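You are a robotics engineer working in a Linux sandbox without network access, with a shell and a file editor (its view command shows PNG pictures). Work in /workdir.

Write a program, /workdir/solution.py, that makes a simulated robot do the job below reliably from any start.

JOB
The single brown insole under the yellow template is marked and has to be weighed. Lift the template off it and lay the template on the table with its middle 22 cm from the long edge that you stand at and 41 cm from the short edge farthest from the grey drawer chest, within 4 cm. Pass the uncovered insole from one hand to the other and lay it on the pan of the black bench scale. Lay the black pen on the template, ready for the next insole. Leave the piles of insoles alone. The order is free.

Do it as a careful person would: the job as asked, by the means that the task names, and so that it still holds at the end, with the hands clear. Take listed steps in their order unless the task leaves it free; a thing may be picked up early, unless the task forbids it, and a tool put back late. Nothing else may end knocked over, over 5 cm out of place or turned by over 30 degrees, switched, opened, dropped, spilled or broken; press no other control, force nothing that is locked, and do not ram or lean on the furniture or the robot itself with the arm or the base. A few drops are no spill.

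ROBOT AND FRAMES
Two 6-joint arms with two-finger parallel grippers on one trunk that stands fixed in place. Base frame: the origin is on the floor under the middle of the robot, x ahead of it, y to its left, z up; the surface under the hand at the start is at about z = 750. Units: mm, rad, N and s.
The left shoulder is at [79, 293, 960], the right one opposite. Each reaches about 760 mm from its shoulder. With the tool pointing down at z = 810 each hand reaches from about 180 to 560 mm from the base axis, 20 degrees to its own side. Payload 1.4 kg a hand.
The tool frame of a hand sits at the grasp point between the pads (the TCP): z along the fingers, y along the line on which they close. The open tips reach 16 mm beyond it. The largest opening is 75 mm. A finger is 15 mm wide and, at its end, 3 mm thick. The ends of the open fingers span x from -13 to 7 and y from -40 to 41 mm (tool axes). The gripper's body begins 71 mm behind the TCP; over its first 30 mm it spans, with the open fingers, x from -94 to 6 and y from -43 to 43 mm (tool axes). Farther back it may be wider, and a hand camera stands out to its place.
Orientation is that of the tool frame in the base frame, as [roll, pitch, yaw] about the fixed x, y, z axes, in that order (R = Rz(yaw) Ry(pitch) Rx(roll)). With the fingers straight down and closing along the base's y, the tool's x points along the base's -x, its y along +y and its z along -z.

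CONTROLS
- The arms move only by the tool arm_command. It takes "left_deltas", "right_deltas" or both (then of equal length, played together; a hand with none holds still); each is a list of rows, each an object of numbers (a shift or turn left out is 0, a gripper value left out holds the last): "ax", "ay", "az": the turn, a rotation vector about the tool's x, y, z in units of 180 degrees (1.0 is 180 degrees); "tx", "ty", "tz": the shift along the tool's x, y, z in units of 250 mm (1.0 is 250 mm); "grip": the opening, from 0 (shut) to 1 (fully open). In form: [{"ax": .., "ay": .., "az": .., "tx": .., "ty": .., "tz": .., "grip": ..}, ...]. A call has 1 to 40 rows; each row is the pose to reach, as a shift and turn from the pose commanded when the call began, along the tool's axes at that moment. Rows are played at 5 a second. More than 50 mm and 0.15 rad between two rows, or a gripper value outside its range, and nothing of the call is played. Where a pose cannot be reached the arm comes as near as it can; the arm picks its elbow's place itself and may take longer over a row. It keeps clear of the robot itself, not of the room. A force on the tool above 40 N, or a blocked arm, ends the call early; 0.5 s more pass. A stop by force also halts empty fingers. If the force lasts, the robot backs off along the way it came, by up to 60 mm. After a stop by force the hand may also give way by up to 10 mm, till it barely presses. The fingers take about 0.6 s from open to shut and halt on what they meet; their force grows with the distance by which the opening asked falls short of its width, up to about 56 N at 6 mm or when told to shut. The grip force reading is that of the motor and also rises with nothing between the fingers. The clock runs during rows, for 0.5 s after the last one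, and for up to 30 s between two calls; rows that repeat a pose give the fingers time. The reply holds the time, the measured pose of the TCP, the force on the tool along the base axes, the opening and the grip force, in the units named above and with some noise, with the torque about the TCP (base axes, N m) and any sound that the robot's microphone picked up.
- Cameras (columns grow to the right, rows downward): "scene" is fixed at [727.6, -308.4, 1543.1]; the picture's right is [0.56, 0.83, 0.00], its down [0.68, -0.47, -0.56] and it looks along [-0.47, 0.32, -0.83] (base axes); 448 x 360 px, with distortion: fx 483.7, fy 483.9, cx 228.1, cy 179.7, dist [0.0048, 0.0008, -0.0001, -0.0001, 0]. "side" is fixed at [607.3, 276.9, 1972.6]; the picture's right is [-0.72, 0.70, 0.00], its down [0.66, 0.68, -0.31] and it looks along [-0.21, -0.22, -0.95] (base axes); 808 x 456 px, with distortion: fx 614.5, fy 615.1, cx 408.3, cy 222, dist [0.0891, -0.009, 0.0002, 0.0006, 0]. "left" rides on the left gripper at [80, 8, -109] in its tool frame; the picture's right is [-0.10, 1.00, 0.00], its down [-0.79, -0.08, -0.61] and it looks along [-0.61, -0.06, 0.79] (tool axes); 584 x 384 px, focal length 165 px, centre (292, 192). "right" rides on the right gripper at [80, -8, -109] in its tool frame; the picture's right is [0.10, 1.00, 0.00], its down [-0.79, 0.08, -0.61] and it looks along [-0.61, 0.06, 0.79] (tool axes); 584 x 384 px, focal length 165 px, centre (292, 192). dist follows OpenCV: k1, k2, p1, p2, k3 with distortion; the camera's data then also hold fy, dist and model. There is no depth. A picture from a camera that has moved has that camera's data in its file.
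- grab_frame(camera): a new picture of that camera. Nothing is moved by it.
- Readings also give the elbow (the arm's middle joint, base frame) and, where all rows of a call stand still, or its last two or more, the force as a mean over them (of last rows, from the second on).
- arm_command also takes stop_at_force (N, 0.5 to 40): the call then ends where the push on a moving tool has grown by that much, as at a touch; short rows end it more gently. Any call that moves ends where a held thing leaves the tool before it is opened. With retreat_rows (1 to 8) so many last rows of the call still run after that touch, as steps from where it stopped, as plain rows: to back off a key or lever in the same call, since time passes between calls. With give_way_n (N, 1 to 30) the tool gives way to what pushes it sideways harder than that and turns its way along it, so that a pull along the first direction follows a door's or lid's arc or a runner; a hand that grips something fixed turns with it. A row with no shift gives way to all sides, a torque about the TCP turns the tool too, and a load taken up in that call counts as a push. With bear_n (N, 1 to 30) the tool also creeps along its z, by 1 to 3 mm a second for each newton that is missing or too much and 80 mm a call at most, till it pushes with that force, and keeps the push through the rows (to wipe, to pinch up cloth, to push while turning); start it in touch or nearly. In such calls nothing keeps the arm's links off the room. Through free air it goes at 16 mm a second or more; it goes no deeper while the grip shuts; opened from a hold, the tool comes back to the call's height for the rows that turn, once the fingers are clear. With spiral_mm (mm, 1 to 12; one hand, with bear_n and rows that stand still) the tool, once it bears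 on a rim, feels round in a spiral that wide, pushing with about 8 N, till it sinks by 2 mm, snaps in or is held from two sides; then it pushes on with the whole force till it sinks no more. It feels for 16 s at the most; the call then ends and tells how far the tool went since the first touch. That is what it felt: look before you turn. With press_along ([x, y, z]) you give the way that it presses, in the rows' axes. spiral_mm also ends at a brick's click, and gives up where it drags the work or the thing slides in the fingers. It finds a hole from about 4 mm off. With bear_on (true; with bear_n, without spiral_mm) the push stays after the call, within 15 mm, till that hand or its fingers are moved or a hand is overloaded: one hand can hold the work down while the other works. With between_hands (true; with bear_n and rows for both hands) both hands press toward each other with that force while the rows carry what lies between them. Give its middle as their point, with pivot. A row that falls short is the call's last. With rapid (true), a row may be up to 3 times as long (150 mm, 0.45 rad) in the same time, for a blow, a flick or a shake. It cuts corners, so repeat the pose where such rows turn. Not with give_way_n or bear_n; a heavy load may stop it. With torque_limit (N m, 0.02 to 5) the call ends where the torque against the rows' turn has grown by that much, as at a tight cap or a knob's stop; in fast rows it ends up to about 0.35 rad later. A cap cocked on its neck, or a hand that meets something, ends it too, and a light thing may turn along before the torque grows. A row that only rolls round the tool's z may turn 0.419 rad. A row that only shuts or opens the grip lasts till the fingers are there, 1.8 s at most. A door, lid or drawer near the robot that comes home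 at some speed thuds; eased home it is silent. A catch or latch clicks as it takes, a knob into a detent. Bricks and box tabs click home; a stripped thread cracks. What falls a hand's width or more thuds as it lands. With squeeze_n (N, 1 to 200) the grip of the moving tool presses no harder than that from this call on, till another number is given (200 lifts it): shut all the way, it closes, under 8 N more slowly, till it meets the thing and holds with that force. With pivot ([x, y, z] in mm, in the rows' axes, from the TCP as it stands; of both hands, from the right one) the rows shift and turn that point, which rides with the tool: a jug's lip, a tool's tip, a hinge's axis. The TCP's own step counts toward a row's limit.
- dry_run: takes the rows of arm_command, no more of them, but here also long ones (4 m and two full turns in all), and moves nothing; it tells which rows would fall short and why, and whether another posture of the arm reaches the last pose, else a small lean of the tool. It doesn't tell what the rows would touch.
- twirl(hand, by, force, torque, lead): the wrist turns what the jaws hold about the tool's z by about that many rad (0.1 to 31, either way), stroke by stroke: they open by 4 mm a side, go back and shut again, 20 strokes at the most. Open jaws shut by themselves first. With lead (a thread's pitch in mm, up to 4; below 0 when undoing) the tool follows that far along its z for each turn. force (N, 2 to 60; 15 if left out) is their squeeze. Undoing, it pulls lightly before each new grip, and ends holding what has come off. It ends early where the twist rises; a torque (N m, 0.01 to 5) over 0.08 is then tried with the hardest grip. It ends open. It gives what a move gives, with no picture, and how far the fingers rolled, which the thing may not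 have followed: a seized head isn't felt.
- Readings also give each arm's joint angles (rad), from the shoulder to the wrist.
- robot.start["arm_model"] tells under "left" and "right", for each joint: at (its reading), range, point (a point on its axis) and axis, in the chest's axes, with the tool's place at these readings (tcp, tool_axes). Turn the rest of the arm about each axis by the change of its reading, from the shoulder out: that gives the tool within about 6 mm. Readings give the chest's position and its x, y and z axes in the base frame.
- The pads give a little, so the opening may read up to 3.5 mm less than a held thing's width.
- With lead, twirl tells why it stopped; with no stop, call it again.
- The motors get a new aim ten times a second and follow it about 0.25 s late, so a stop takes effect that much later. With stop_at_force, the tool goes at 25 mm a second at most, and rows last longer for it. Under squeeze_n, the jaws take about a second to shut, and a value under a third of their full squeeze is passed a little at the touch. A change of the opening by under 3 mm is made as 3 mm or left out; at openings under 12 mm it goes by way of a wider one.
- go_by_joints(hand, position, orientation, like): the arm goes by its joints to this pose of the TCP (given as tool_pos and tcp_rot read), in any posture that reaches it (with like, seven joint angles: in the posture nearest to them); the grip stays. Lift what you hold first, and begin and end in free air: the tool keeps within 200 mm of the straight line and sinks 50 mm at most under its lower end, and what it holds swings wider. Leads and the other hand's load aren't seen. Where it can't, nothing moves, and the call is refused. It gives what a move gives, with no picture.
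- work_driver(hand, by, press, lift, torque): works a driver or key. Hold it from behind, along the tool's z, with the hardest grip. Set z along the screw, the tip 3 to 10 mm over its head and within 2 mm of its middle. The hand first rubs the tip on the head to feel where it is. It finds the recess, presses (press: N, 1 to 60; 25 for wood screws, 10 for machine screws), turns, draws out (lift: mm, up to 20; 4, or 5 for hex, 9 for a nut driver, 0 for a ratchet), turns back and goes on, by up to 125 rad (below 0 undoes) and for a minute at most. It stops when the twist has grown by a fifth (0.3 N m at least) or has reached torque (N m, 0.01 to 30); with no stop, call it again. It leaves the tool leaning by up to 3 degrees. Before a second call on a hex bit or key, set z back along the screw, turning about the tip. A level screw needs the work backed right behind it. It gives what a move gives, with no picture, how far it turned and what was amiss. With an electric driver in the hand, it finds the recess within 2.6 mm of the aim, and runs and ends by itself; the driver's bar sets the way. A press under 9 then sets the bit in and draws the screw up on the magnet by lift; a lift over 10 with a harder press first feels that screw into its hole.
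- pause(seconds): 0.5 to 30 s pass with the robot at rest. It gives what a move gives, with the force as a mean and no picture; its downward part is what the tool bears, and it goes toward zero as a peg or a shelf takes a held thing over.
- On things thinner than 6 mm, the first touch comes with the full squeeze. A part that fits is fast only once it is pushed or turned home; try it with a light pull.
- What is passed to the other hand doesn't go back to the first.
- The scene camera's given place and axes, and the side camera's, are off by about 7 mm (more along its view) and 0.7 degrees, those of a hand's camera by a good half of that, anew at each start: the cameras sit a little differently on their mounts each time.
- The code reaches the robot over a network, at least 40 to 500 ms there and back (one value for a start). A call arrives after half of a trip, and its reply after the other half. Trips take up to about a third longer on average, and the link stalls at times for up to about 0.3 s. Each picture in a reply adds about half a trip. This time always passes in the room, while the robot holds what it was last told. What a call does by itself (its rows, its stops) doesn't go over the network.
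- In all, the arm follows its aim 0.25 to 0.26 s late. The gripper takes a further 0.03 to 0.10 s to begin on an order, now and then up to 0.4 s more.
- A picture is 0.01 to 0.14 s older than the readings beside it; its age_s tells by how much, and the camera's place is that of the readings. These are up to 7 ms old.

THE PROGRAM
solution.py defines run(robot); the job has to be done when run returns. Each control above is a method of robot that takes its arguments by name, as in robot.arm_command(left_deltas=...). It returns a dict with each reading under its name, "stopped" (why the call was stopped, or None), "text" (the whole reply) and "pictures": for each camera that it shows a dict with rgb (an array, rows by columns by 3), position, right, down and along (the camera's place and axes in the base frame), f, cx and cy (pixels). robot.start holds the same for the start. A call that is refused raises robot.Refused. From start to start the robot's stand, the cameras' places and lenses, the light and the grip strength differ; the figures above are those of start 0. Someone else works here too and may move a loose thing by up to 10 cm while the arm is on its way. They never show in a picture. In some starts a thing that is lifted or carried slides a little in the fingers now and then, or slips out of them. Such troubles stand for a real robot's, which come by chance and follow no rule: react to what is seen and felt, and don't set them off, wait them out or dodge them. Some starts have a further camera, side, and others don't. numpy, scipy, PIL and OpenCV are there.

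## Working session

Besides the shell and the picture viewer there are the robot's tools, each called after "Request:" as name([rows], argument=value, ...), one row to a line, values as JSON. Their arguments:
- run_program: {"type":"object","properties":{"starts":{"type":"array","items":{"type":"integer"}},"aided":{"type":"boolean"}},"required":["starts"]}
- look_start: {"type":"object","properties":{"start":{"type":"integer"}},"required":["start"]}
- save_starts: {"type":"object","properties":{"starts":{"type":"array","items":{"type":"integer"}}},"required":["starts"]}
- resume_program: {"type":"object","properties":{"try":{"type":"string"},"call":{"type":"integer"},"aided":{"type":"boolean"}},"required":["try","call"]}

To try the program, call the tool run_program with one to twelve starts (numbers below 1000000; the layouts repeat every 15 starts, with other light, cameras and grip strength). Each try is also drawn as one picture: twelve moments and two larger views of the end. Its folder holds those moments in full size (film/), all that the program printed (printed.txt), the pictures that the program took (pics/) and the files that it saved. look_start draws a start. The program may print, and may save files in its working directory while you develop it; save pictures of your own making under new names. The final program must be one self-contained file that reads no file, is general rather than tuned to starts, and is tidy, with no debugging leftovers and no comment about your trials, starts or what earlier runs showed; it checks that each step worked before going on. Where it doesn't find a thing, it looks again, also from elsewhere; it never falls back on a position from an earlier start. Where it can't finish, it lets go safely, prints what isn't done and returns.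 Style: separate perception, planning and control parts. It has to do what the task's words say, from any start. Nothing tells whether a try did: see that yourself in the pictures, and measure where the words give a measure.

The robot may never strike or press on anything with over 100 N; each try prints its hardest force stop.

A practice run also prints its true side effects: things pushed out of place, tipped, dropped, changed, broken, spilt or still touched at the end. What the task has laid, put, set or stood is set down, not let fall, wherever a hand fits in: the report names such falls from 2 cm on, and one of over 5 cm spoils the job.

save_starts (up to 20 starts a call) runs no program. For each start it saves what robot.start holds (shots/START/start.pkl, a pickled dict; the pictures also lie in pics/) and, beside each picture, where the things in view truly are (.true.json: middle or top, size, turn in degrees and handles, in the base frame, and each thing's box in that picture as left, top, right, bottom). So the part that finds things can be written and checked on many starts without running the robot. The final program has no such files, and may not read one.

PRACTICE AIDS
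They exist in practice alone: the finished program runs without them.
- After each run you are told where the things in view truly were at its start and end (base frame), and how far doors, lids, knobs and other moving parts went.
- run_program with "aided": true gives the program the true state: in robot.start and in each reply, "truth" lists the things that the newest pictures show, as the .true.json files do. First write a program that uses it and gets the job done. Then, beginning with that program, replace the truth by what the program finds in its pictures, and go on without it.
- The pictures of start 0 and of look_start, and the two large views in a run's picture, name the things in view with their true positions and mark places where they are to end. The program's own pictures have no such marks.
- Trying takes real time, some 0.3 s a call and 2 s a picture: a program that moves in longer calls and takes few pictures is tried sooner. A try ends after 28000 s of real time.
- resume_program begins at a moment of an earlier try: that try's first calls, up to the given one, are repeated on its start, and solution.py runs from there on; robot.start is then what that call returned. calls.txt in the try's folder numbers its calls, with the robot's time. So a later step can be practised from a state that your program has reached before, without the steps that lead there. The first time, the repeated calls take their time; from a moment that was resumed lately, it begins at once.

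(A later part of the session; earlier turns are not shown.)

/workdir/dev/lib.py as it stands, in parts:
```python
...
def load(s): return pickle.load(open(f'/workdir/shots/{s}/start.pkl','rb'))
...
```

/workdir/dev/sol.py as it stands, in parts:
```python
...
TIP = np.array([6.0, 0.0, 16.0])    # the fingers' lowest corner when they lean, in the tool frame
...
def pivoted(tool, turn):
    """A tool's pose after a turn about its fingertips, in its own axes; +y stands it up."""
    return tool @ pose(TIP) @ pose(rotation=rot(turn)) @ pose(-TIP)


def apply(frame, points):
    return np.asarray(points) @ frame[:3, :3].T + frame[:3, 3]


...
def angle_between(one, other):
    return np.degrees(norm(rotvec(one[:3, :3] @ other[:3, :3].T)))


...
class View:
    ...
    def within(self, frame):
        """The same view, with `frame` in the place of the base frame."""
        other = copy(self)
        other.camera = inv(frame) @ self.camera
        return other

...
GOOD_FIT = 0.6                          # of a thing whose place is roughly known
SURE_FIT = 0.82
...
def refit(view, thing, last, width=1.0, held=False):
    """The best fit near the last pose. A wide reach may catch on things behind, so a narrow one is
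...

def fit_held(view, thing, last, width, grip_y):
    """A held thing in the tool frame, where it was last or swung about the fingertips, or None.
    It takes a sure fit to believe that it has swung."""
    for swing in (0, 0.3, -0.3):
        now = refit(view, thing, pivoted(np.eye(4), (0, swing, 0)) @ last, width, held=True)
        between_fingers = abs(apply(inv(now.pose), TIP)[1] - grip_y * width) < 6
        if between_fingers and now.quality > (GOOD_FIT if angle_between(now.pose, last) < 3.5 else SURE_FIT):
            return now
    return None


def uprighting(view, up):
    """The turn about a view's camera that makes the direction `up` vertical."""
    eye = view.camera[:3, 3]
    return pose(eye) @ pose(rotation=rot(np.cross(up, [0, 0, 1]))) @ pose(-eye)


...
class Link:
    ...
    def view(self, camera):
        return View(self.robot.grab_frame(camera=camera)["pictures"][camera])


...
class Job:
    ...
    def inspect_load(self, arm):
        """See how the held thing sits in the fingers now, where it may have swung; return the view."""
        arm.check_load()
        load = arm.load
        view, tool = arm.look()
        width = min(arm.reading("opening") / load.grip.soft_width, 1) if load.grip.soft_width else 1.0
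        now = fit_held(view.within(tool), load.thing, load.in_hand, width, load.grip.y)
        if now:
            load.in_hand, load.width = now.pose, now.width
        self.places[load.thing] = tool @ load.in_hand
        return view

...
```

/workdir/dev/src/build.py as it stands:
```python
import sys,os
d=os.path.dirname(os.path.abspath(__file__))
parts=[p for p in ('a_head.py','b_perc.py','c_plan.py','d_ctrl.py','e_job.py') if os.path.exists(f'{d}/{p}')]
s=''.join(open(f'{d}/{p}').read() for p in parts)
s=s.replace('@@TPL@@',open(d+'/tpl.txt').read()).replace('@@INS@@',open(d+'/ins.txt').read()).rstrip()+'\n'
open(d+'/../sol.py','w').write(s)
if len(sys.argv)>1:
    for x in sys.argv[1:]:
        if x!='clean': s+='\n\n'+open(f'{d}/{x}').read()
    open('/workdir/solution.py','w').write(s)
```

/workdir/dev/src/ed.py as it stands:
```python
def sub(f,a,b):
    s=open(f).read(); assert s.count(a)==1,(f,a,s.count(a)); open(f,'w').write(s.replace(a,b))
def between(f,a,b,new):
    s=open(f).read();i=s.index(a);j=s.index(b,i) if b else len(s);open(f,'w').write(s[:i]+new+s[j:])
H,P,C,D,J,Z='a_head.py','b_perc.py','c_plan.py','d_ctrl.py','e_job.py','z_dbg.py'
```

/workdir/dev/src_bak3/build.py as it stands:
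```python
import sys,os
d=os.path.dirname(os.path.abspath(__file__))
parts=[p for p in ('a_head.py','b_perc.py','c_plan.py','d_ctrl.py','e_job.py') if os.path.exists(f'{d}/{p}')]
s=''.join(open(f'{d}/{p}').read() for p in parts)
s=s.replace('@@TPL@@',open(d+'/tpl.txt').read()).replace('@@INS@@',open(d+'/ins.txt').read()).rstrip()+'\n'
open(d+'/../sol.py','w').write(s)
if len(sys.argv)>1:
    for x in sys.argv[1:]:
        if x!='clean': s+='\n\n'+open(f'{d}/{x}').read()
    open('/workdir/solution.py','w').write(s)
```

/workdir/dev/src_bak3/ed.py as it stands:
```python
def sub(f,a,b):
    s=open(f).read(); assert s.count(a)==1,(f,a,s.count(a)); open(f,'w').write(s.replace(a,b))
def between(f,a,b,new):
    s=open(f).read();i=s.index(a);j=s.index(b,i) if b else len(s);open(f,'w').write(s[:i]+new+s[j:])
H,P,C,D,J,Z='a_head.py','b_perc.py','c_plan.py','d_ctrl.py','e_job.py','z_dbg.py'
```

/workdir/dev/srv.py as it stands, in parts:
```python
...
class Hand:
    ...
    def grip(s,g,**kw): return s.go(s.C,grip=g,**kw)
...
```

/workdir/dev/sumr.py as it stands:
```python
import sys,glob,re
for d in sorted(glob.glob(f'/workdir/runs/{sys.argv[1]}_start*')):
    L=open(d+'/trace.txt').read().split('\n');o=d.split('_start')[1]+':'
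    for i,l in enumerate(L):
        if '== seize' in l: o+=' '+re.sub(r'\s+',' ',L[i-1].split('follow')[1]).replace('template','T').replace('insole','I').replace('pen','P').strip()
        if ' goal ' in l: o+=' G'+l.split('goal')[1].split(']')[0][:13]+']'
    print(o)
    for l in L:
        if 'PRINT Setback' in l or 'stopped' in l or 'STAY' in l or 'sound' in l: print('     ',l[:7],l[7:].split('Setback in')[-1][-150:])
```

```bash
cd /workdir/dev/src && cp -r ../src ../src_bak4 && cat > /tmp/e.py <<'EOF'
from ed import *
between(P,'def fit_held(','def uprighting','''def fit_held(view, tool, thing, last, width, grip_y):
    """A held thing in the tool frame, where it was last or swung about the fingertips, or None.
    It takes a sure fit to believe that it has swung, unless it has sagged under its own weight."""
    for swing in (0, 0.3, -0.3):
        guess = pivoted(np.eye(4), (0, swing, 0)) @ last
        now = refit(view.within(tool), thing, guess, width, held=True)
        between_fingers = abs(apply(inv(now.pose), TIP)[1] - grip_y * width) < 6
        likely = angle_between(now.pose, last) < 3.5 or (tool @ (now.pose - last))[2, 3] < -5
        if between_fingers and now.quality > (GOOD_FIT if likely else SURE_FIT):
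            return now
    return None


''')
sub(J,'now = fit_held(view.within(tool), load.thing, load.in_hand, width, load.grip.y)','now = fit_held(view, tool, load.thing, load.in_hand, width, load.grip.y)')
EOF
PYTHONPATH=. python3 /tmp/e.py && python3 build.py z_dbg.py && grep -n "fit_held" *.py; awk 'length>110{print FILENAME": "FNR": "length}' ../sol.py
```

```text
b_perc.py:341:def fit_held(view, tool, thing, last, width, grip_y):
e_job.py:107:        now = fit_held(view, tool, load.thing, load.in_hand, width, load.grip.y)
../sol.py: 245: 113
../sol.py: 425: 116
../sol.py: 655: 113
../sol.py: 699: 112
../sol.py: 865: 113
../sol.py: 912: 111
../sol.py: 1002: 114
```

Request:
run_program(starts=[135,136,137,138,139,140,141,142,143,144,145,146])

```text
start 135: the program ran to its end; ended at 336 s after 268 calls; force stops 0; side effects: none; picture: runs/043_start135/film.png
truly, at the start (base frame, mm): left marking template middle [501.0, 98.0, 759.0], turned -45.0 degrees; table marking spot top [481.0, -85.0, 750.0], turned -135.0 degrees; right insole middle [510.0, 99.0, 756.0], turned -45.0 degrees; bench scale pan top [380.0, -225.0, 768.0], turned -135.0 degrees; pen middle [305.0, -11.0, 755.0], turned -108.0 degrees; bench scale middle [368.0, -212.0, 759.0], turned -135.0 degrees; bench scale tare button middle [268.0, -190.0, 769.0], slid to -0.0 (shut 0.0, open 2.0); paper slip middle [541.0, -272.0, 751.0], its own corners [[532.0, -228.0, 750.0], [497.0, -264.0, 750.0], [549.0, -316.0, 750.0], [585.0, -281.0, 750.0]], 100% lying open; wedge insole middle [643.0, -206.0, 835.0], turned -148.0 degrees; wedge insole middle [636.0, -194.0, 812.0], turned -147.0 degrees; wedge insole middle [645.0, -217.0, 842.0], turned -148.0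 degrees; wedge insole middle [642.0, -209.0, 828.0], turned -145.0 degrees; wedge insole middle [642.0, -198.0, 820.0], turned -146.0 degrees; wedge insole middle [632.0, -182.0, 790.0], turned -145.0 degrees; wedge insole middle [638.0, -186.0, 797.0], turned -146.0 degrees; wedge insole middle [640.0, -194.0, 805.0], turned -143.0 degrees
truly, at the end (base frame, mm): left marking template middle [463.0, -53.0, 755.0], turned -45.0 degrees; table marking spot top [481.0, -85.0, 750.0], turned -135.0 degrees; right insole middle [375.0, -226.0, 773.0], turned -136.0 degrees; bench scale pan top [380.0, -225.0, 768.0], turned -135.0 degrees; pen middle [483.0, -64.0, 764.0], turned -45.0 degrees; marked left insole middle [275.0, -495.0, 824.0], turned 131.0 degrees; marked left insole middle [273.0, -489.0, 818.0], turned 132.0 degrees; marked left insole middle [279.0, -492.0, 812.0], turned 132.0 degrees; marked left insole middle [273.0, -479.0, 805.0], turned 136.0 degrees; marked left insole middle [285.0, -487.0, 799.0], turned 135.0 degrees; marked left insole middle [283.0, -482.0, 793.0], turned 136.0 degrees; marked left insole middle [292.0, -486.0, 787.0], turned 138.0 degrees; marked left insole middle [300.0, -485.0, 781.0], turned 138.0 degrees; marked left insole middle [294.0, -482.0, 775.0], turned 136.0 degrees; marked left insole middle [288.0, -467.0, 768.0], turned 137.0 degrees; marked left insole middle [300.0, -476.0, 761.0], turned 142.0 degrees
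truly, parts that move: bench scale tare button slides from 0 (shut) to 2 (open) mm: -0 at the start, -0 to -0 on the way, -0 at the end
Setback in passing the insole from hand to hand onto the scale: the insole has moved.
Done: laying the template at its place on the table
Done: passing the insole from hand to hand onto the scale
Done: laying the pen on the template

start 136: the program ran to its end; ended at 328 s after 223 calls; force stops 0; side effects: none; picture: runs/043_start136/film.png
truly, at the start (base frame, mm): left marking template middle [608.0, 205.0, 759.0], turned -45.0 degrees; table marking spot top [587.0, 21.0, 750.0], turned -135.0 degrees; right insole middle [616.0, 206.0, 756.0], turned -45.0 degrees; bench scale pan top [486.0, -119.0, 768.0], turned -135.0 degrees; pen middle [412.0, 95.0, 755.0], turned -108.0 degrees; bench scale tare button middle [374.0, -84.0, 769.0], slid to -0.0 (shut 0.0, open 2.0); bench scale middle [474.0, -106.0, 759.0], turned -135.0 degrees; marked left insole middle [379.0, -373.0, 805.0], turned 136.0 degrees; marked left insole middle [379.0, -383.0, 818.0], turned 132.0 degrees; marked left insole middle [381.0, -389.0, 824.0], turned 131.0 degrees; marked left insole middle [385.0, -386.0, 812.0], turned 132.0 degrees; marked left insole middle [389.0, -376.0, 793.0], turned 136.0 degrees; marked left insole middle [391.0, -381.0, 799.0], turned 135.0 degrees; marked left insole middle [394.0, -361.0, 768.0], turned 137.0 degrees; marked left insole middle [398.0, -380.0, 787.0], turned 138.0 degrees; marked left insole middle [400.0, -376.0, 775.0], turned 136.0 degrees
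truly, at the end (base frame, mm): left marking template middle [575.0, 49.0, 755.0], turned -47.0 degrees; table marking spot top [587.0, 21.0, 750.0], turned -135.0 degrees; right insole middle [487.0, -131.0, 773.0], turned -135.0 degrees; bench scale pan top [486.0, -119.0, 768.0], turned -135.0 degrees; pen middle [589.0, 41.0, 764.0], turned -46.0 degrees; marked left insole middle [381.0, -389.0, 824.0], turned 131.0 degrees; marked left insole middle [379.0, -383.0, 818.0], turned 132.0 degrees; marked left insole middle [385.0, -386.0, 812.0], turned 132.0 degrees; marked left insole middle [379.0, -373.0, 805.0], turned 136.0 degrees; marked left insole middle [391.0, -381.0, 799.0], turned 135.0 degrees; marked left insole middle [389.0, -376.0, 793.0], turned 136.0 degrees; marked left insole middle [398.0, -380.0, 787.0], turned 138.0 degrees; marked left insole middle [406.0, -379.0, 781.0], turned 138.0 degrees; marked left insole middle [400.0, -376.0, 775.0], turned 136.0 degrees; marked left insole middle [394.0, -361.0, 768.0], turned 137.0 degrees; marked left insole middle [406.0, -370.0, 761.0], turned 142.0 degrees
truly, parts that move: bench scale tare button slides from 0 (shut) to 2 (open) mm: -0 at the start, -0 to -0 on the way, -0 at the end
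Done: laying the template at its place on the table
Done: passing the insole from hand to hand onto the scale
Done: laying the pen on the template

start 137: the program ran to its end; ended at 308 s after 295 calls; force stops 0; side effects: none; picture: runs/043_start137/film.png
truly, at the start (base frame, mm): left marking template middle [608.0, 63.0, 759.0], turned -45.0 degrees; table marking spot top [587.0, -120.0, 750.0], turned -135.0 degrees; right insole middle [616.0, 64.0, 756.0], turned -45.0 degrees; bench scale pan top [486.0, -260.0, 768.0], turned -135.0 degrees; pen middle [412.0, -47.0, 755.0], turned -108.0 degrees; bench scale tare button middle [374.0, -226.0, 769.0], slid to -0.0 (shut 0.0, open 2.0); bench scale middle [474.0, -247.0, 759.0], turned -135.0 degrees; paper slip middle [647.0, -308.0, 751.0], its own corners [[638.0, -264.0, 750.0], [603.0, -299.0, 750.0], [655.0, -351.0, 750.0], [691.0, -316.0, 750.0]], 100% lying open; marked left insole middle [379.0, -514.0, 805.0], turned 136.0 degrees; marked left insole middle [379.0, -524.0, 818.0], turned 132.0 degrees; marked left insole middle [394.0, -502.0, 768.0], turned 137.0 degrees; marked left insole middle [389.0, -517.0, 793.0], turned 136.0 degrees; marked left insole middle [381.0, -531.0, 824.0], turned 131.0 degrees; marked left insole middle [385.0, -528.0, 812.0], turned 132.0 degrees; marked left insole middle [391.0, -522.0, 799.0], turned 135.0 degrees; marked left insole middle [398.0, -521.0, 787.0], turned 138.0 degrees
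truly, at the end (base frame, mm): left marking template middle [577.0, -87.0, 755.0], turned -47.0 degrees; table marking spot top [587.0, -120.0, 750.0], turned -135.0 degrees; right insole middle [471.0, -258.0, 773.0], turned -135.0 degrees; bench scale pan top [487.0, -260.0, 768.0], turned -135.0 degrees; pen middle [594.0, -106.0, 764.0], turned -45.0 degrees; marked left insole middle [381.0, -531.0, 824.0], turned 131.0 degrees; marked left insole middle [379.0, -524.0, 818.0], turned 132.0 degrees; marked left insole middle [379.0, -514.0, 805.0], turned 136.0 degrees; marked left insole middle [385.0, -528.0, 812.0], turned 132.0 degrees; marked left insole middle [391.0, -522.0, 799.0], turned 135.0 degrees; marked left insole middle [389.0, -517.0, 793.0], turned 136.0 degrees; marked left insole middle [398.0, -521.0, 787.0], turned 138.0 degrees; marked left insole middle [394.0, -502.0, 768.0], turned 137.0 degrees; marked left insole middle [406.0, -520.0, 781.0], turned 138.0 degrees; marked left insole middle [400.0, -517.0, 775.0], turned 136.0 degrees; bench scale tare button middle [374.0, -226.0, 769.0], slid to -0.0 (shut 0.0, open 2.0)
truly, parts that move: bench scale tare button slides from 0 (shut) to 2 (open) mm: -0 at the start, -0 to -0 on the way, -0 at the end
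Setback in laying the template at its place on the table: the template slipped out of the left hand.
Done: laying the template at its place on the table
Done: passing the insole from hand to hand onto the scale
Done: laying the pen on the template

start 138: the program ran to its end; ended at 272 s after 211 calls; force stops 0; side effects: none; picture: runs/043_start138/film.png
truly, at the start (base frame, mm): left marking template middle [537.0, 134.0, 759.0], turned -45.0 degrees; table marking spot top [516.0, -49.0, 750.0], turned -135.0 degrees; right insole middle [545.0, 135.0, 756.0], turned -45.0 degrees; bench scale pan top [416.0, -190.0, 768.0], turned -135.0 degrees; pen middle [341.0, 24.0, 755.0], turned -108.0 degrees; bench scale tare button middle [303.0, -155.0, 769.0], slid to -0.0 (shut 0.0, open 2.0); bench scale middle [403.0, -177.0, 759.0], turned -135.0 degrees; marked left insole middle [308.0, -444.0, 805.0], turned 136.0 degrees; marked left insole middle [308.0, -454.0, 818.0], turned 132.0 degrees; marked left insole middle [311.0, -460.0, 824.0], turned 131.0 degrees; marked left insole middle [314.0, -457.0, 812.0], turned 132.0 degrees; marked left insole middle [318.0, -447.0, 793.0], turned 136.0 degrees; marked left insole middle [321.0, -452.0, 799.0], turned 135.0 degrees; marked left insole middle [324.0, -432.0, 768.0], turned 137.0 degrees; paper slip middle [576.0, -237.0, 751.0], its own corners [[568.0, -193.0, 750.0], [532.0, -228.0, 750.0], [585.0, -281.0, 750.0], [620.0, -245.0, 750.0]], 100% lying open; marked left insole middle [327.0, -450.0, 787.0], turned 138.0 degrees
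truly, at the end (base frame, mm): left marking template middle [496.0, -13.0, 755.0], turned -45.0 degrees; table marking spot top [516.0, -49.0, 750.0], turned -135.0 degrees; right insole middle [414.0, -186.0, 773.0], turned -136.0 degrees; bench scale pan top [416.0, -190.0, 768.0], turned -135.0 degrees; pen middle [515.0, -27.0, 764.0], turned -45.0 degrees; marked left insole middle [311.0, -460.0, 824.0], turned 131.0 degrees; marked left insole middle [308.0, -454.0, 818.0], turned 132.0 degrees; marked left insole middle [314.0, -457.0, 812.0], turned 132.0 degrees; marked left insole middle [308.0, -444.0, 805.0], turned 136.0 degrees; marked left insole middle [321.0, -452.0, 799.0], turned 135.0 degrees; marked left insole middle [318.0, -447.0, 793.0], turned 136.0 degrees; marked left insole middle [327.0, -450.0, 787.0], turned 138.0 degrees; marked left insole middle [335.0, -449.0, 781.0], turned 138.0 degrees; marked left insole middle [330.0, -446.0, 775.0], turned 136.0 degrees; marked left insole middle [324.0, -432.0, 768.0], turned 137.0 degrees; marked left insole middle [335.0, -441.0, 761.0], turned 142.0 degrees
truly, parts that move: bench scale tare button slides from 0 (shut) to 2 (open) mm: -0 at the start, -0 to -0 on the way, -0 at the end
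Done: laying the template at its place on the table
Done: passing the insole from hand to hand onto the scale
Done: laying the pen on the template

start 139: the program ran to its end; ended at 221 s after 221 calls; force stops 0; side effects: none; picture: runs/043_start139/film.png
truly, at the start (base frame, mm): left marking template middle [572.0, 98.0, 759.0], turned -45.0 degrees; table marking spot top [552.0, -85.0, 750.0], turned -135.0 degrees; right insole middle [580.0, 99.0, 756.0], turned -45.0 degrees; bench scale pan top [451.0, -225.0, 768.0], turned -135.0 degrees; pen middle [376.0, -11.0, 755.0], turned -108.0 degrees; bench scale tare button middle [339.0, -190.0, 769.0], slid to -0.0 (shut 0.0, open 2.0); bench scale middle [438.0, -212.0, 759.0], turned -135.0 degrees; marked left insole middle [344.0, -479.0, 805.0], turned 136.0 degrees; marked left insole middle [344.0, -489.0, 818.0], turned 132.0 degrees; marked left insole middle [346.0, -495.0, 824.0], turned 131.0 degrees; marked left insole middle [349.0, -492.0, 812.0], turned 132.0 degrees; marked left insole middle [354.0, -482.0, 793.0], turned 136.0 degrees; marked left insole middle [359.0, -467.0, 768.0], turned 137.0 degrees; marked left insole middle [356.0, -487.0, 799.0], turned 135.0 degrees; marked left insole middle [362.0, -486.0, 787.0], turned 138.0 degrees; marked left insole middle [370.0, -485.0, 781.0], turned 138.0 degrees
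truly, at the end (base frame, mm): left marking template middle [548.0, -58.0, 755.0], turned -46.0 degrees; table marking spot top [552.0, -85.0, 750.0], turned -135.0 degrees; right insole middle [452.0, -225.0, 773.0], turned -136.0 degrees; bench scale pan top [451.0, -225.0, 768.0], turned -135.0 degrees; pen middle [565.0, -76.0, 764.0], turned -44.0 degrees; marked left insole middle [346.0, -495.0, 824.0], turned 131.0 degrees; marked left insole middle [344.0, -489.0, 818.0], turned 132.0 degrees; marked left insole middle [344.0, -479.0, 805.0], turned 136.0 degrees; marked left insole middle [349.0, -492.0, 812.0], turned 132.0 degrees; marked left insole middle [356.0, -487.0, 799.0], turned 135.0 degrees; marked left insole middle [354.0, -482.0, 793.0], turned 136.0 degrees; marked left insole middle [362.0, -486.0, 787.0], turned 138.0 degrees; marked left insole middle [370.0, -485.0, 781.0], turned 138.0 degrees; marked left insole middle [359.0, -467.0, 768.0], turned 137.0 degrees; marked left insole middle [365.0, -482.0, 775.0], turned 136.0 degrees; marked left insole middle [371.0, -476.0, 761.0], turned 142.0 degrees
truly, parts that move: bench scale tare button slides from 0 (shut) to 2 (open) mm: -0 at the start, -0 to -0 on the way, -0 at the end
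Done: laying the template at its place on the table
Done: passing the insole from hand to hand onto the scale
Done: laying the pen on the template

start 140: the program ran to its end; ended at 253 s after 237 calls; force stops 0; side effects: none; picture: runs/043_start140/film.png
truly, at the start (base frame, mm): left marking template middle [572.0, 169.0, 759.0], turned -45.0 degrees; table marking spot top [552.0, -14.0, 750.0], turned -135.0 degrees; right insole middle [580.0, 170.0, 756.0], turned -45.0 degrees; bench scale pan top [451.0, -154.0, 768.0], turned -135.0 degrees; pen middle [376.0, 59.0, 755.0], turned -108.0 degrees; bench scale tare button middle [339.0, -119.0, 769.0], slid to -0.0 (shut 0.0, open 2.0); bench scale middle [438.0, -141.0, 759.0], turned -135.0 degrees; marked left insole middle [344.0, -408.0, 805.0], turned 136.0 degrees; marked left insole middle [344.0, -418.0, 818.0], turned 132.0 degrees; marked left insole middle [346.0, -425.0, 824.0], turned 131.0 degrees; marked left insole middle [349.0, -422.0, 812.0], turned 132.0 degrees; marked left insole middle [354.0, -411.0, 793.0], turned 136.0 degrees; marked left insole middle [356.0, -416.0, 799.0], turned 135.0 degrees; marked left insole middle [359.0, -396.0, 768.0], turned 137.0 degrees; marked left insole middle [363.0, -415.0, 787.0], turned 138.0 degrees; marked left insole middle [365.0, -411.0, 775.0], turned 136.0 degrees
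truly, at the end (base frame, mm): left marking template middle [539.0, 21.0, 755.0], turned -47.0 degrees; table marking spot top [552.0, -14.0, 750.0], turned -135.0 degrees; right insole middle [445.0, -151.0, 773.0], turned -137.0 degrees; bench scale pan top [451.0, -154.0, 768.0], turned -135.0 degrees; pen middle [554.0, 12.0, 764.0], turned -47.0 degrees; marked left insole middle [346.0, -425.0, 824.0], turned 131.0 degrees; marked left insole middle [344.0, -418.0, 818.0], turned 132.0 degrees; marked left insole middle [349.0, -422.0, 812.0], turned 132.0 degrees; marked left insole middle [344.0, -408.0, 805.0], turned 136.0 degrees; marked left insole middle [356.0, -416.0, 799.0], turned 135.0 degrees; marked left insole middle [354.0, -411.0, 793.0], turned 136.0 degrees; marked left insole middle [363.0, -415.0, 787.0], turned 138.0 degrees; marked left insole middle [371.0, -414.0, 781.0], turned 138.0 degrees; marked left insole middle [365.0, -411.0, 775.0], turned 136.0 degrees; marked left insole middle [359.0, -396.0, 768.0], turned 137.0 degrees; marked left insole middle [371.0, -405.0, 761.0], turned 142.0 degrees
truly, parts that move: bench scale tare button slides from 0 (shut) to 2 (open) mm: -0 at the start, -0 to -0 on the way, -0 at the end
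Done: laying the template at its place on the table
Done: passing the insole from hand to hand onto the scale
Done: laying the pen on the template

start 141: the program ran to its end; ended at 275 s after 296 calls; force stops 0; side effects: none; picture: runs/043_start141/film.png
truly, at the start (base frame, mm): left marking template middle [501.0, 98.0, 759.0], turned -45.0 degrees; table marking spot top [481.0, -85.0, 750.0], turned -135.0 degrees; right insole middle [510.0, 99.0, 756.0], turned -45.0 degrees; bench scale pan top [380.0, -225.0, 768.0], turned -135.0 degrees; pen middle [305.0, -11.0, 755.0], turned -108.0 degrees; bench scale middle [368.0, -212.0, 759.0], turned -135.0 degrees; bench scale tare button middle [268.0, -190.0, 769.0], slid to -0.0 (shut 0.0, open 2.0); paper slip middle [541.0, -272.0, 751.0], its own corners [[532.0, -228.0, 750.0], [497.0, -264.0, 750.0], [549.0, -316.0, 750.0], [585.0, -281.0, 750.0]], 100% lying open; wedge insole middle [645.0, -217.0, 842.0], turned -148.0 degrees; wedge insole middle [643.0, -206.0, 835.0], turned -148.0 degrees; wedge insole middle [642.0, -209.0, 828.0], turned -145.0 degrees; wedge insole middle [636.0, -194.0, 812.0], turned -147.0 degrees; wedge insole middle [653.0, -229.0, 849.0], turned -150.0 degrees; wedge insole middle [642.0, -198.0, 820.0], turned -146.0 degrees; wedge insole middle [663.0, -246.0, 864.0], turned -152.0 degrees; wedge insole middle [663.0, -236.0, 857.0], turned -153.0 degrees
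truly, at the end (base frame, mm): left marking template middle [465.0, -45.0, 755.0], turned -46.0 degrees; table marking spot top [481.0, -85.0, 750.0], turned -135.0 degrees; right insole middle [369.0, -229.0, 773.0], turned -137.0 degrees; bench scale pan top [380.0, -225.0, 768.0], turned -135.0 degrees; pen middle [481.0, -60.0, 764.0], turned -46.0 degrees; marked left insole middle [275.0, -495.0, 824.0], turned 131.0 degrees; marked left insole middle [273.0, -489.0, 818.0], turned 132.0 degrees; marked left insole middle [279.0, -492.0, 812.0], turned 132.0 degrees; marked left insole middle [273.0, -479.0, 805.0], turned 136.0 degrees; marked left insole middle [285.0, -487.0, 799.0], turned 135.0 degrees; marked left insole middle [283.0, -482.0, 793.0], turned 136.0 degrees; marked left insole middle [292.0, -486.0, 787.0], turned 138.0 degrees; marked left insole middle [300.0, -485.0, 781.0], turned 138.0 degrees; marked left insole middle [294.0, -482.0, 775.0], turned 136.0 degrees; marked left insole middle [288.0, -467.0, 768.0], turned 137.0 degrees; marked left insole middle [300.0, -476.0, 761.0], turned 142.0 degrees
truly, parts that move: bench scale tare button slides from 0 (shut) to 2 (open) mm: -0 at the start, -0 to -0 on the way, -0 at the end
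Setback in laying the template at its place on the table: the template slipped out of the left hand.
Setback in laying the template at its place on the table: the template slipped out of the left hand.
Done: laying the template at its place on the table
Done: passing the insole from hand to hand onto the scale
Done: laying the pen on the template

start 142: the program ran to its end; ended at 298 s after 309 calls; force stops 0; side effects: none; picture: runs/043_start142/film.png
truly, at the start (base frame, mm): left marking template middle [608.0, 205.0, 759.0], turned -45.0 degrees; table marking spot top [587.0, 21.0, 750.0], turned -135.0 degrees; right insole middle [616.0, 206.0, 756.0], turned -45.0 degrees; bench scale pan top [486.0, -119.0, 768.0], turned -135.0 degrees; pen middle [412.0, 95.0, 755.0], turned -108.0 degrees; bench scale tare button middle [374.0, -84.0, 769.0], slid to -0.0 (shut 0.0, open 2.0); bench scale middle [474.0, -106.0, 759.0], turned -135.0 degrees; marked left insole middle [379.0, -373.0, 805.0], turned 136.0 degrees; marked left insole middle [379.0, -383.0, 818.0], turned 132.0 degrees; marked left insole middle [381.0, -389.0, 824.0], turned 131.0 degrees; marked left insole middle [385.0, -386.0, 812.0], turned 132.0 degrees; marked left insole middle [389.0, -376.0, 793.0], turned 136.0 degrees; marked left insole middle [391.0, -381.0, 799.0], turned 135.0 degrees; marked left insole middle [394.0, -361.0, 768.0], turned 137.0 degrees; marked left insole middle [398.0, -380.0, 787.0], turned 138.0 degrees; marked left insole middle [400.0, -376.0, 775.0], turned 136.0 degrees
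truly, at the end (base frame, mm): left marking template middle [579.0, 53.0, 755.0], turned -47.0 degrees; table marking spot top [587.0, 21.0, 750.0], turned -135.0 degrees; right insole middle [495.0, -126.0, 773.0], turned -135.0 degrees; bench scale pan top [486.0, -119.0, 768.0], turned -135.0 degrees; pen middle [595.0, 39.0, 764.0], turned -46.0 degrees; marked left insole middle [381.0, -389.0, 824.0], turned 131.0 degrees; marked left insole middle [379.0, -383.0, 818.0], turned 132.0 degrees; marked left insole middle [385.0, -386.0, 812.0], turned 132.0 degrees; marked left insole middle [379.0, -373.0, 805.0], turned 136.0 degrees; marked left insole middle [391.0, -381.0, 799.0], turned 135.0 degrees; marked left insole middle [389.0, -376.0, 793.0], turned 136.0 degrees; marked left insole middle [398.0, -380.0, 787.0], turned 138.0 degrees; marked left insole middle [406.0, -379.0, 781.0], turned 138.0 degrees; marked left insole middle [400.0, -376.0, 775.0], turned 136.0 degrees; marked left insole middle [394.0, -361.0, 768.0], turned 137.0 degrees; marked left insole middle [406.0, -370.0, 761.0], turned 142.0 degrees
truly, parts that move: bench scale tare button slides from 0 (shut) to 2 (open) mm: -0 at the start, -0 to -0 on the way, -0 at the end
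Setback in passing the insole from hand to hand onto the scale: the insole has moved.
Done: laying the template at its place on the table
Done: passing the insole from hand to hand onto the scale
Done: laying the pen on the template

start 143: the program ran to its end; ended at 254 s after 240 calls; force stops 0; side effects: none; picture: runs/043_start143/film.png
truly, at the start (base frame, mm): left marking template middle [608.0, 63.0, 759.0], turned -45.0 degrees; table marking spot top [587.0, -120.0, 750.0], turned -135.0 degrees; right insole middle [616.0, 64.0, 756.0], turned -45.0 degrees; bench scale pan top [486.0, -260.0, 768.0], turned -135.0 degrees; pen middle [412.0, -47.0, 755.0], turned -108.0 degrees; bench scale tare button middle [374.0, -226.0, 769.0], slid to -0.0 (shut 0.0, open 2.0); bench scale middle [474.0, -247.0, 759.0], turned -135.0 degrees; marked left insole middle [379.0, -514.0, 805.0], turned 136.0 degrees; marked left insole middle [379.0, -524.0, 818.0], turned 132.0 degrees; marked left insole middle [381.0, -531.0, 824.0], turned 131.0 degrees; marked left insole middle [385.0, -528.0, 812.0], turned 132.0 degrees; marked left insole middle [389.0, -517.0, 793.0], turned 136.0 degrees; marked left insole middle [394.0, -502.0, 768.0], turned 137.0 degrees; marked left insole middle [391.0, -522.0, 799.0], turned 135.0 degrees; marked left insole middle [398.0, -521.0, 787.0], turned 138.0 degrees; marked left insole middle [400.0, -517.0, 775.0], turned 136.0 degrees
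truly, at the end (base frame, mm): left marking template middle [570.0, -93.0, 755.0], turned -45.0 degrees; table marking spot top [587.0, -120.0, 750.0], turned -135.0 degrees; right insole middle [483.0, -267.0, 773.0], turned -136.0 degrees; bench scale pan top [486.0, -260.0, 768.0], turned -135.0 degrees; pen middle [585.0, -111.0, 764.0], turned -44.0 degrees; marked left insole middle [379.0, -524.0, 818.0], turned 132.0 degrees; marked left insole middle [381.0, -531.0, 824.0], turned 131.0 degrees; marked left insole middle [379.0, -514.0, 805.0], turned 136.0 degrees; marked left insole middle [385.0, -528.0, 812.0], turned 132.0 degrees; marked left insole middle [391.0, -522.0, 799.0], turned 135.0 degrees; marked left insole middle [389.0, -517.0, 793.0], turned 136.0 degrees; marked left insole middle [398.0, -521.0, 787.0], turned 138.0 degrees; marked left insole middle [394.0, -502.0, 768.0], turned 137.0 degrees; marked left insole middle [406.0, -520.0, 781.0], turned 138.0 degrees; marked left insole middle [400.0, -517.0, 775.0], turned 136.0 degrees; bench scale tare button middle [374.0, -226.0, 769.0], slid to -0.0 (shut 0.0, open 2.0)
truly, parts that move: bench scale tare button slides from 0 (shut) to 2 (open) mm: -0 at the start, -0 to -0 on the way, -0 at the end
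Done: laying the template at its place on the table
Done: passing the insole from hand to hand onto the scale
Done: laying the pen on the template

start 144: the program ran to its end; ended at 243 s after 220 calls; force stops 0; side effects: none; picture: runs/043_start144/film.png
truly, at the start (base frame, mm): left marking template middle [537.0, 134.0, 759.0], turned -45.0 degrees; table marking spot top [516.0, -49.0, 750.0], turned -135.0 degrees; right insole middle [545.0, 135.0, 756.0], turned -45.0 degrees; bench scale pan top [416.0, -189.0, 768.0], turned -135.0 degrees; pen middle [341.0, 24.0, 755.0], turned -108.0 degrees; bench scale tare button middle [303.0, -155.0, 769.0], slid to -0.0 (shut 0.0, open 2.0); bench scale middle [403.0, -177.0, 759.0], turned -135.0 degrees; marked left insole middle [308.0, -443.0, 805.0], turned 136.0 degrees; marked left insole middle [309.0, -454.0, 818.0], turned 132.0 degrees; marked left insole middle [311.0, -460.0, 824.0], turned 131.0 degrees; marked left insole middle [314.0, -457.0, 812.0], turned 132.0 degrees; marked left insole middle [319.0, -447.0, 793.0], turned 136.0 degrees; marked left insole middle [321.0, -452.0, 799.0], turned 135.0 degrees; marked left insole middle [324.0, -432.0, 768.0], turned 137.0 degrees; marked left insole middle [327.0, -450.0, 787.0], turned 138.0 degrees; marked left insole middle [335.0, -449.0, 781.0], turned 138.0 degrees
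truly, at the end (base frame, mm): left marking template middle [508.0, -11.0, 755.0], turned -46.0 degrees; table marking spot top [516.0, -49.0, 750.0], turned -135.0 degrees; right insole middle [412.0, -193.0, 773.0], turned -135.0 degrees; bench scale pan top [416.0, -189.0, 768.0], turned -135.0 degrees; pen middle [527.0, -28.0, 764.0], turned -45.0 degrees; marked left insole middle [311.0, -460.0, 824.0], turned 131.0 degrees; marked left insole middle [309.0, -454.0, 818.0], turned 132.0 degrees; marked left insole middle [314.0, -457.0, 812.0], turned 132.0 degrees; marked left insole middle [308.0, -443.0, 805.0], turned 136.0 degrees; marked left insole middle [321.0, -452.0, 799.0], turned 135.0 degrees; marked left insole middle [319.0, -447.0, 793.0], turned 136.0 degrees; marked left insole middle [327.0, -450.0, 787.0], turned 138.0 degrees; marked left insole middle [335.0, -449.0, 781.0], turned 138.0 degrees; marked left insole middle [330.0, -446.0, 775.0], turned 136.0 degrees; marked left insole middle [324.0, -432.0, 768.0], turned 137.0 degrees; marked left insole middle [336.0, -441.0, 761.0], turned 142.0 degrees
truly, parts that move: bench scale tare button slides from 0 (shut) to 2 (open) mm: -0 at the start, -0 to -0 on the way, -0 at the end
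Done: laying the template at its place on the table
Done: passing the insole from hand to hand onto the scale
Done: laying the pen on the template

start 145: the program ran to its end; ended at 220 s after 219 calls; force stops 0; side effects: none; picture: runs/043_start145/film.png
truly, at the start (base frame, mm): left marking template middle [572.0, 98.0, 759.0], turned -45.0 degrees; table marking spot top [552.0, -85.0, 750.0], turned -135.0 degrees; right insole middle [580.0, 99.0, 756.0], turned -45.0 degrees; bench scale pan top [451.0, -225.0, 768.0], turned -135.0 degrees; pen middle [376.0, -11.0, 755.0], turned -108.0 degrees; bench scale tare button middle [339.0, -190.0, 769.0], slid to -0.0 (shut 0.0, open 2.0); bench scale middle [438.0, -212.0, 759.0], turned -135.0 degrees; paper slip middle [612.0, -272.0, 751.0], its own corners [[603.0, -228.0, 750.0], [568.0, -264.0, 750.0], [620.0, -316.0, 750.0], [655.0, -281.0, 750.0]], 100% lying open; marked left insole middle [344.0, -479.0, 805.0], turned 136.0 degrees; marked left insole middle [344.0, -489.0, 818.0], turned 132.0 degrees; marked left insole middle [359.0, -467.0, 768.0], turned 137.0 degrees; marked left insole middle [354.0, -482.0, 793.0], turned 136.0 degrees; marked left insole middle [346.0, -495.0, 824.0], turned 131.0 degrees; marked left insole middle [356.0, -487.0, 799.0], turned 135.0 degrees; marked left insole middle [349.0, -492.0, 812.0], turned 132.0 degrees; marked left insole middle [362.0, -486.0, 787.0], turned 138.0 degrees
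truly, at the end (base frame, mm): left marking template middle [545.0, -57.0, 755.0], turned -46.0 degrees; table marking spot top [552.0, -85.0, 750.0], turned -135.0 degrees; right insole middle [457.0, -225.0, 773.0], turned -137.0 degrees; bench scale pan top [451.0, -225.0, 768.0], turned -135.0 degrees; pen middle [560.0, -70.0, 764.0], turned -46.0 degrees; marked left insole middle [346.0, -495.0, 824.0], turned 131.0 degrees; marked left insole middle [344.0, -489.0, 818.0], turned 132.0 degrees; marked left insole middle [344.0, -479.0, 805.0], turned 136.0 degrees; marked left insole middle [349.0, -492.0, 812.0], turned 132.0 degrees; marked left insole middle [356.0, -487.0, 799.0], turned 135.0 degrees; marked left insole middle [354.0, -482.0, 793.0], turned 136.0 degrees; marked left insole middle [362.0, -486.0, 787.0], turned 138.0 degrees; marked left insole middle [370.0, -485.0, 781.0], turned 138.0 degrees; marked left insole middle [359.0, -467.0, 768.0], turned 137.0 degrees; marked left insole middle [365.0, -482.0, 775.0], turned 136.0 degrees; marked left insole middle [371.0, -476.0, 761.0], turned 142.0 degrees
truly, parts that move: bench scale tare button slides from 0 (shut) to 2 (open) mm: -0 at the start, -0 to -0 on the way, -0 at the end
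Done: laying the template at its place on the table
Done: passing the insole from hand to hand onto the scale
Done: laying the pen on the template

start 146: the program ran to its end; ended at 263 s after 243 calls; force stops 0; side effects: none; picture: runs/043_start146/film.png
truly, at the start (base frame, mm): left marking template middle [572.0, 169.0, 759.0], turned -45.0 degrees; table marking spot top [552.0, -14.0, 750.0], turned -135.0 degrees; right insole middle [580.0, 170.0, 756.0], turned -45.0 degrees; bench scale pan top [451.0, -154.0, 768.0], turned -135.0 degrees; pen middle [376.0, 59.0, 755.0], turned -108.0 degrees; bench scale tare button middle [339.0, -119.0, 769.0], slid to -0.0 (shut 0.0, open 2.0); bench scale middle [438.0, -141.0, 759.0], turned -135.0 degrees; marked left insole middle [344.0, -408.0, 805.0], turned 136.0 degrees; marked left insole middle [344.0, -418.0, 818.0], turned 132.0 degrees; marked left insole middle [346.0, -425.0, 824.0], turned 131.0 degrees; marked left insole middle [349.0, -422.0, 812.0], turned 132.0 degrees; marked left insole middle [354.0, -411.0, 793.0], turned 136.0 degrees; marked left insole middle [356.0, -416.0, 799.0], turned 135.0 degrees; marked left insole middle [359.0, -396.0, 768.0], turned 137.0 degrees; marked left insole middle [363.0, -415.0, 787.0], turned 138.0 degrees; marked left insole middle [365.0, -411.0, 775.0], turned 136.0 degrees
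truly, at the end (base frame, mm): left marking template middle [531.0, 16.0, 755.0], turned -46.0 degrees; table marking spot top [552.0, -14.0, 750.0], turned -135.0 degrees; right insole middle [459.0, -160.0, 773.0], turned -136.0 degrees; bench scale pan top [451.0, -154.0, 768.0], turned -135.0 degrees; pen middle [544.0, 2.0, 764.0], turned -47.0 degrees; marked left insole middle [346.0, -425.0, 824.0], turned 131.0 degrees; marked left insole middle [344.0, -418.0, 818.0], turned 132.0 degrees; marked left insole middle [349.0, -422.0, 812.0], turned 132.0 degrees; marked left insole middle [344.0, -408.0, 805.0], turned 136.0 degrees; marked left insole middle [356.0, -416.0, 799.0], turned 135.0 degrees; marked left insole middle [354.0, -411.0, 793.0], turned 136.0 degrees; marked left insole middle [363.0, -415.0, 787.0], turned 138.0 degrees; marked left insole middle [371.0, -414.0, 781.0], turned 138.0 degrees; marked left insole middle [365.0, -411.0, 775.0], turned 136.0 degrees; marked left insole middle [359.0, -396.0, 768.0], turned 137.0 degrees; marked left insole middle [371.0, -405.0, 761.0], turned 142.0 degrees
truly, parts that move: bench scale tare button slides from 0 (shut) to 2 (open) mm: -0 at the start, -0 to -0 on the way, -0 at the end
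Done: laying the template at its place on the table
Done: passing the insole from hand to hand onto the scale
Done: laying the pen on the template
```

```bash
cd /workdir/dev && python3 sumr.py 043 | cut -c1-220; cat tr.sh
```

```text
135: G [465.9 -48.1] T [-21.9 2.6 2.7] I [-79.7 -2.4 -2.4] I [-10.5 -5.7 -5.6] P [ 2.7 -1.7 -5.8]
        92.4   passing the insole from hand to hand onto the scale: the insole has moved.
136: G [577.5  55.5] T [-23.2 3.9 3.7] I [-82.2 -1.7 -1.1] I [-9.5 -5.3 -7.8] P [ 1.9 -2.7 -2.9]
137: G [577.9 -88. ] T [-18.1 3.3 3. ] T [-21.5 1.9 -2.6] I [-79.7 -1.4 -1.8] I [-10.4 -4.8 -7.5] P [-13. 0.1 -4.9]
        42.6      STAY left [] [0.55, 0.95, 0.0, 1.22, 0.2, 1.43, -0.19]
        43.5    mv l [576.  -35.  807.5] err [ 8.5 39.8 12.5] F [ 0.8 -0.1 -0.1] o 0.0 16.8 stopped in row 6 (left hand): the held thing left the tool; the comman  
        45.1   laying the template at its place on the table: the template slipped out of the left hand.
138: G [498.7 -14.5] T [-24.6 0.6 1.8] I [-79.9 -0.3 -3.5] I [-11.3 -3.6 -4.7] P [ 1.3 -1.1 -8. ]
139: G [541.5 -53.5] T [-24.8 0.3 2.9] I [-79.7 -2.3 -2.3] I [-11.9 -5.3 -8.9] P [-14.7 -0.8 -5.1]
140: G [538.1  18.9] T [-22.3 2.4 2.8] I [-81.2 -0.4 -2.8] I [-9.1 -5.9 -7.5] P [-0.4 -2. -6.1]
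141: G [463.8 -52.2] T [-22.4 0.9 3.4] T [-18.4 -0. -1.1] T [-22.3 1.7 -2.6] I [-82.6 -2.4 -1.7] I [-12.8 -6. -5.8] P [ 3.8 0.6 -5.6]
        35.8      STAY left [] [0.56, 0.58, 0.0, 1.86, 0.03, 1.47, -0.22]
        36.6     mv l [471.7  30.9 803.3] err [17.5 67.4 10.2] F [ 0.3 -0.1  0.7] o 0.0 0.0 stopped in row 4 (left hand): the held thing left the tool; the comman  
        38.1   laying the template at its place on the table: the template slipped out of the left hand.
        64.2   laying the template at its place on the table: the template slipped out of the left hand.
142: G [579.  56. 7] T [-23.5 2.9 2.8] I [-79.6 -1.5 -2.5] I [-9.8 -4.8 -7.4] P [ 3.2 -1.5 -5.9]
        73.8   passing the insole from hand to hand onto the scale: the insole has moved.
143: G [575.5 -85.2] T [-20.2 3.4 2.7] I [-78.6 -1. -2.7] I [-11.5 -5.6 -5.6] P [-17.4 -5.1 -6.3]
       224.4  each, approached as far as the arm can: row 2 (row 2: the arm is stretched; short by 10.0 mm and 0.0 rad)'] [0.62, 1.33, 0.0, 0.33, 0.86, 1.44, -0.13]
144: G [503.8 -16. ] T [-23. 3.4 1.9] I [-81.2 -0.8 -3.1] I [-9.6 -2.6 -7. ] P [ 1.7 0.3 -7.7]
145: G [544.9 -53.2] T [-21.9 2.1 2.7] I [-82.1 -1.5 -2.4] I [-10.5 -5.1 -6.4] P [-0.9 -2. -5. ]
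146: G [532.8  16.9] T [-23.7 3.8 2.5] I [-81. -0.5 -3.4] I [-12.5 -4.1 -5.6] P [ 0.7 -0.5 -7.6]
#!/bin/bash
# tr.sh run_start t0 t1 [mv]
f=$(ls /workdir/runs/*$1*/trace.txt | tail -1)
awk -v a=$2 -v b=$3 '$1>=a && $1<=b' $f | { if [ -z "$4" ]; then grep -v '  mv'; else cat; fi; } | cut -c1-170
```

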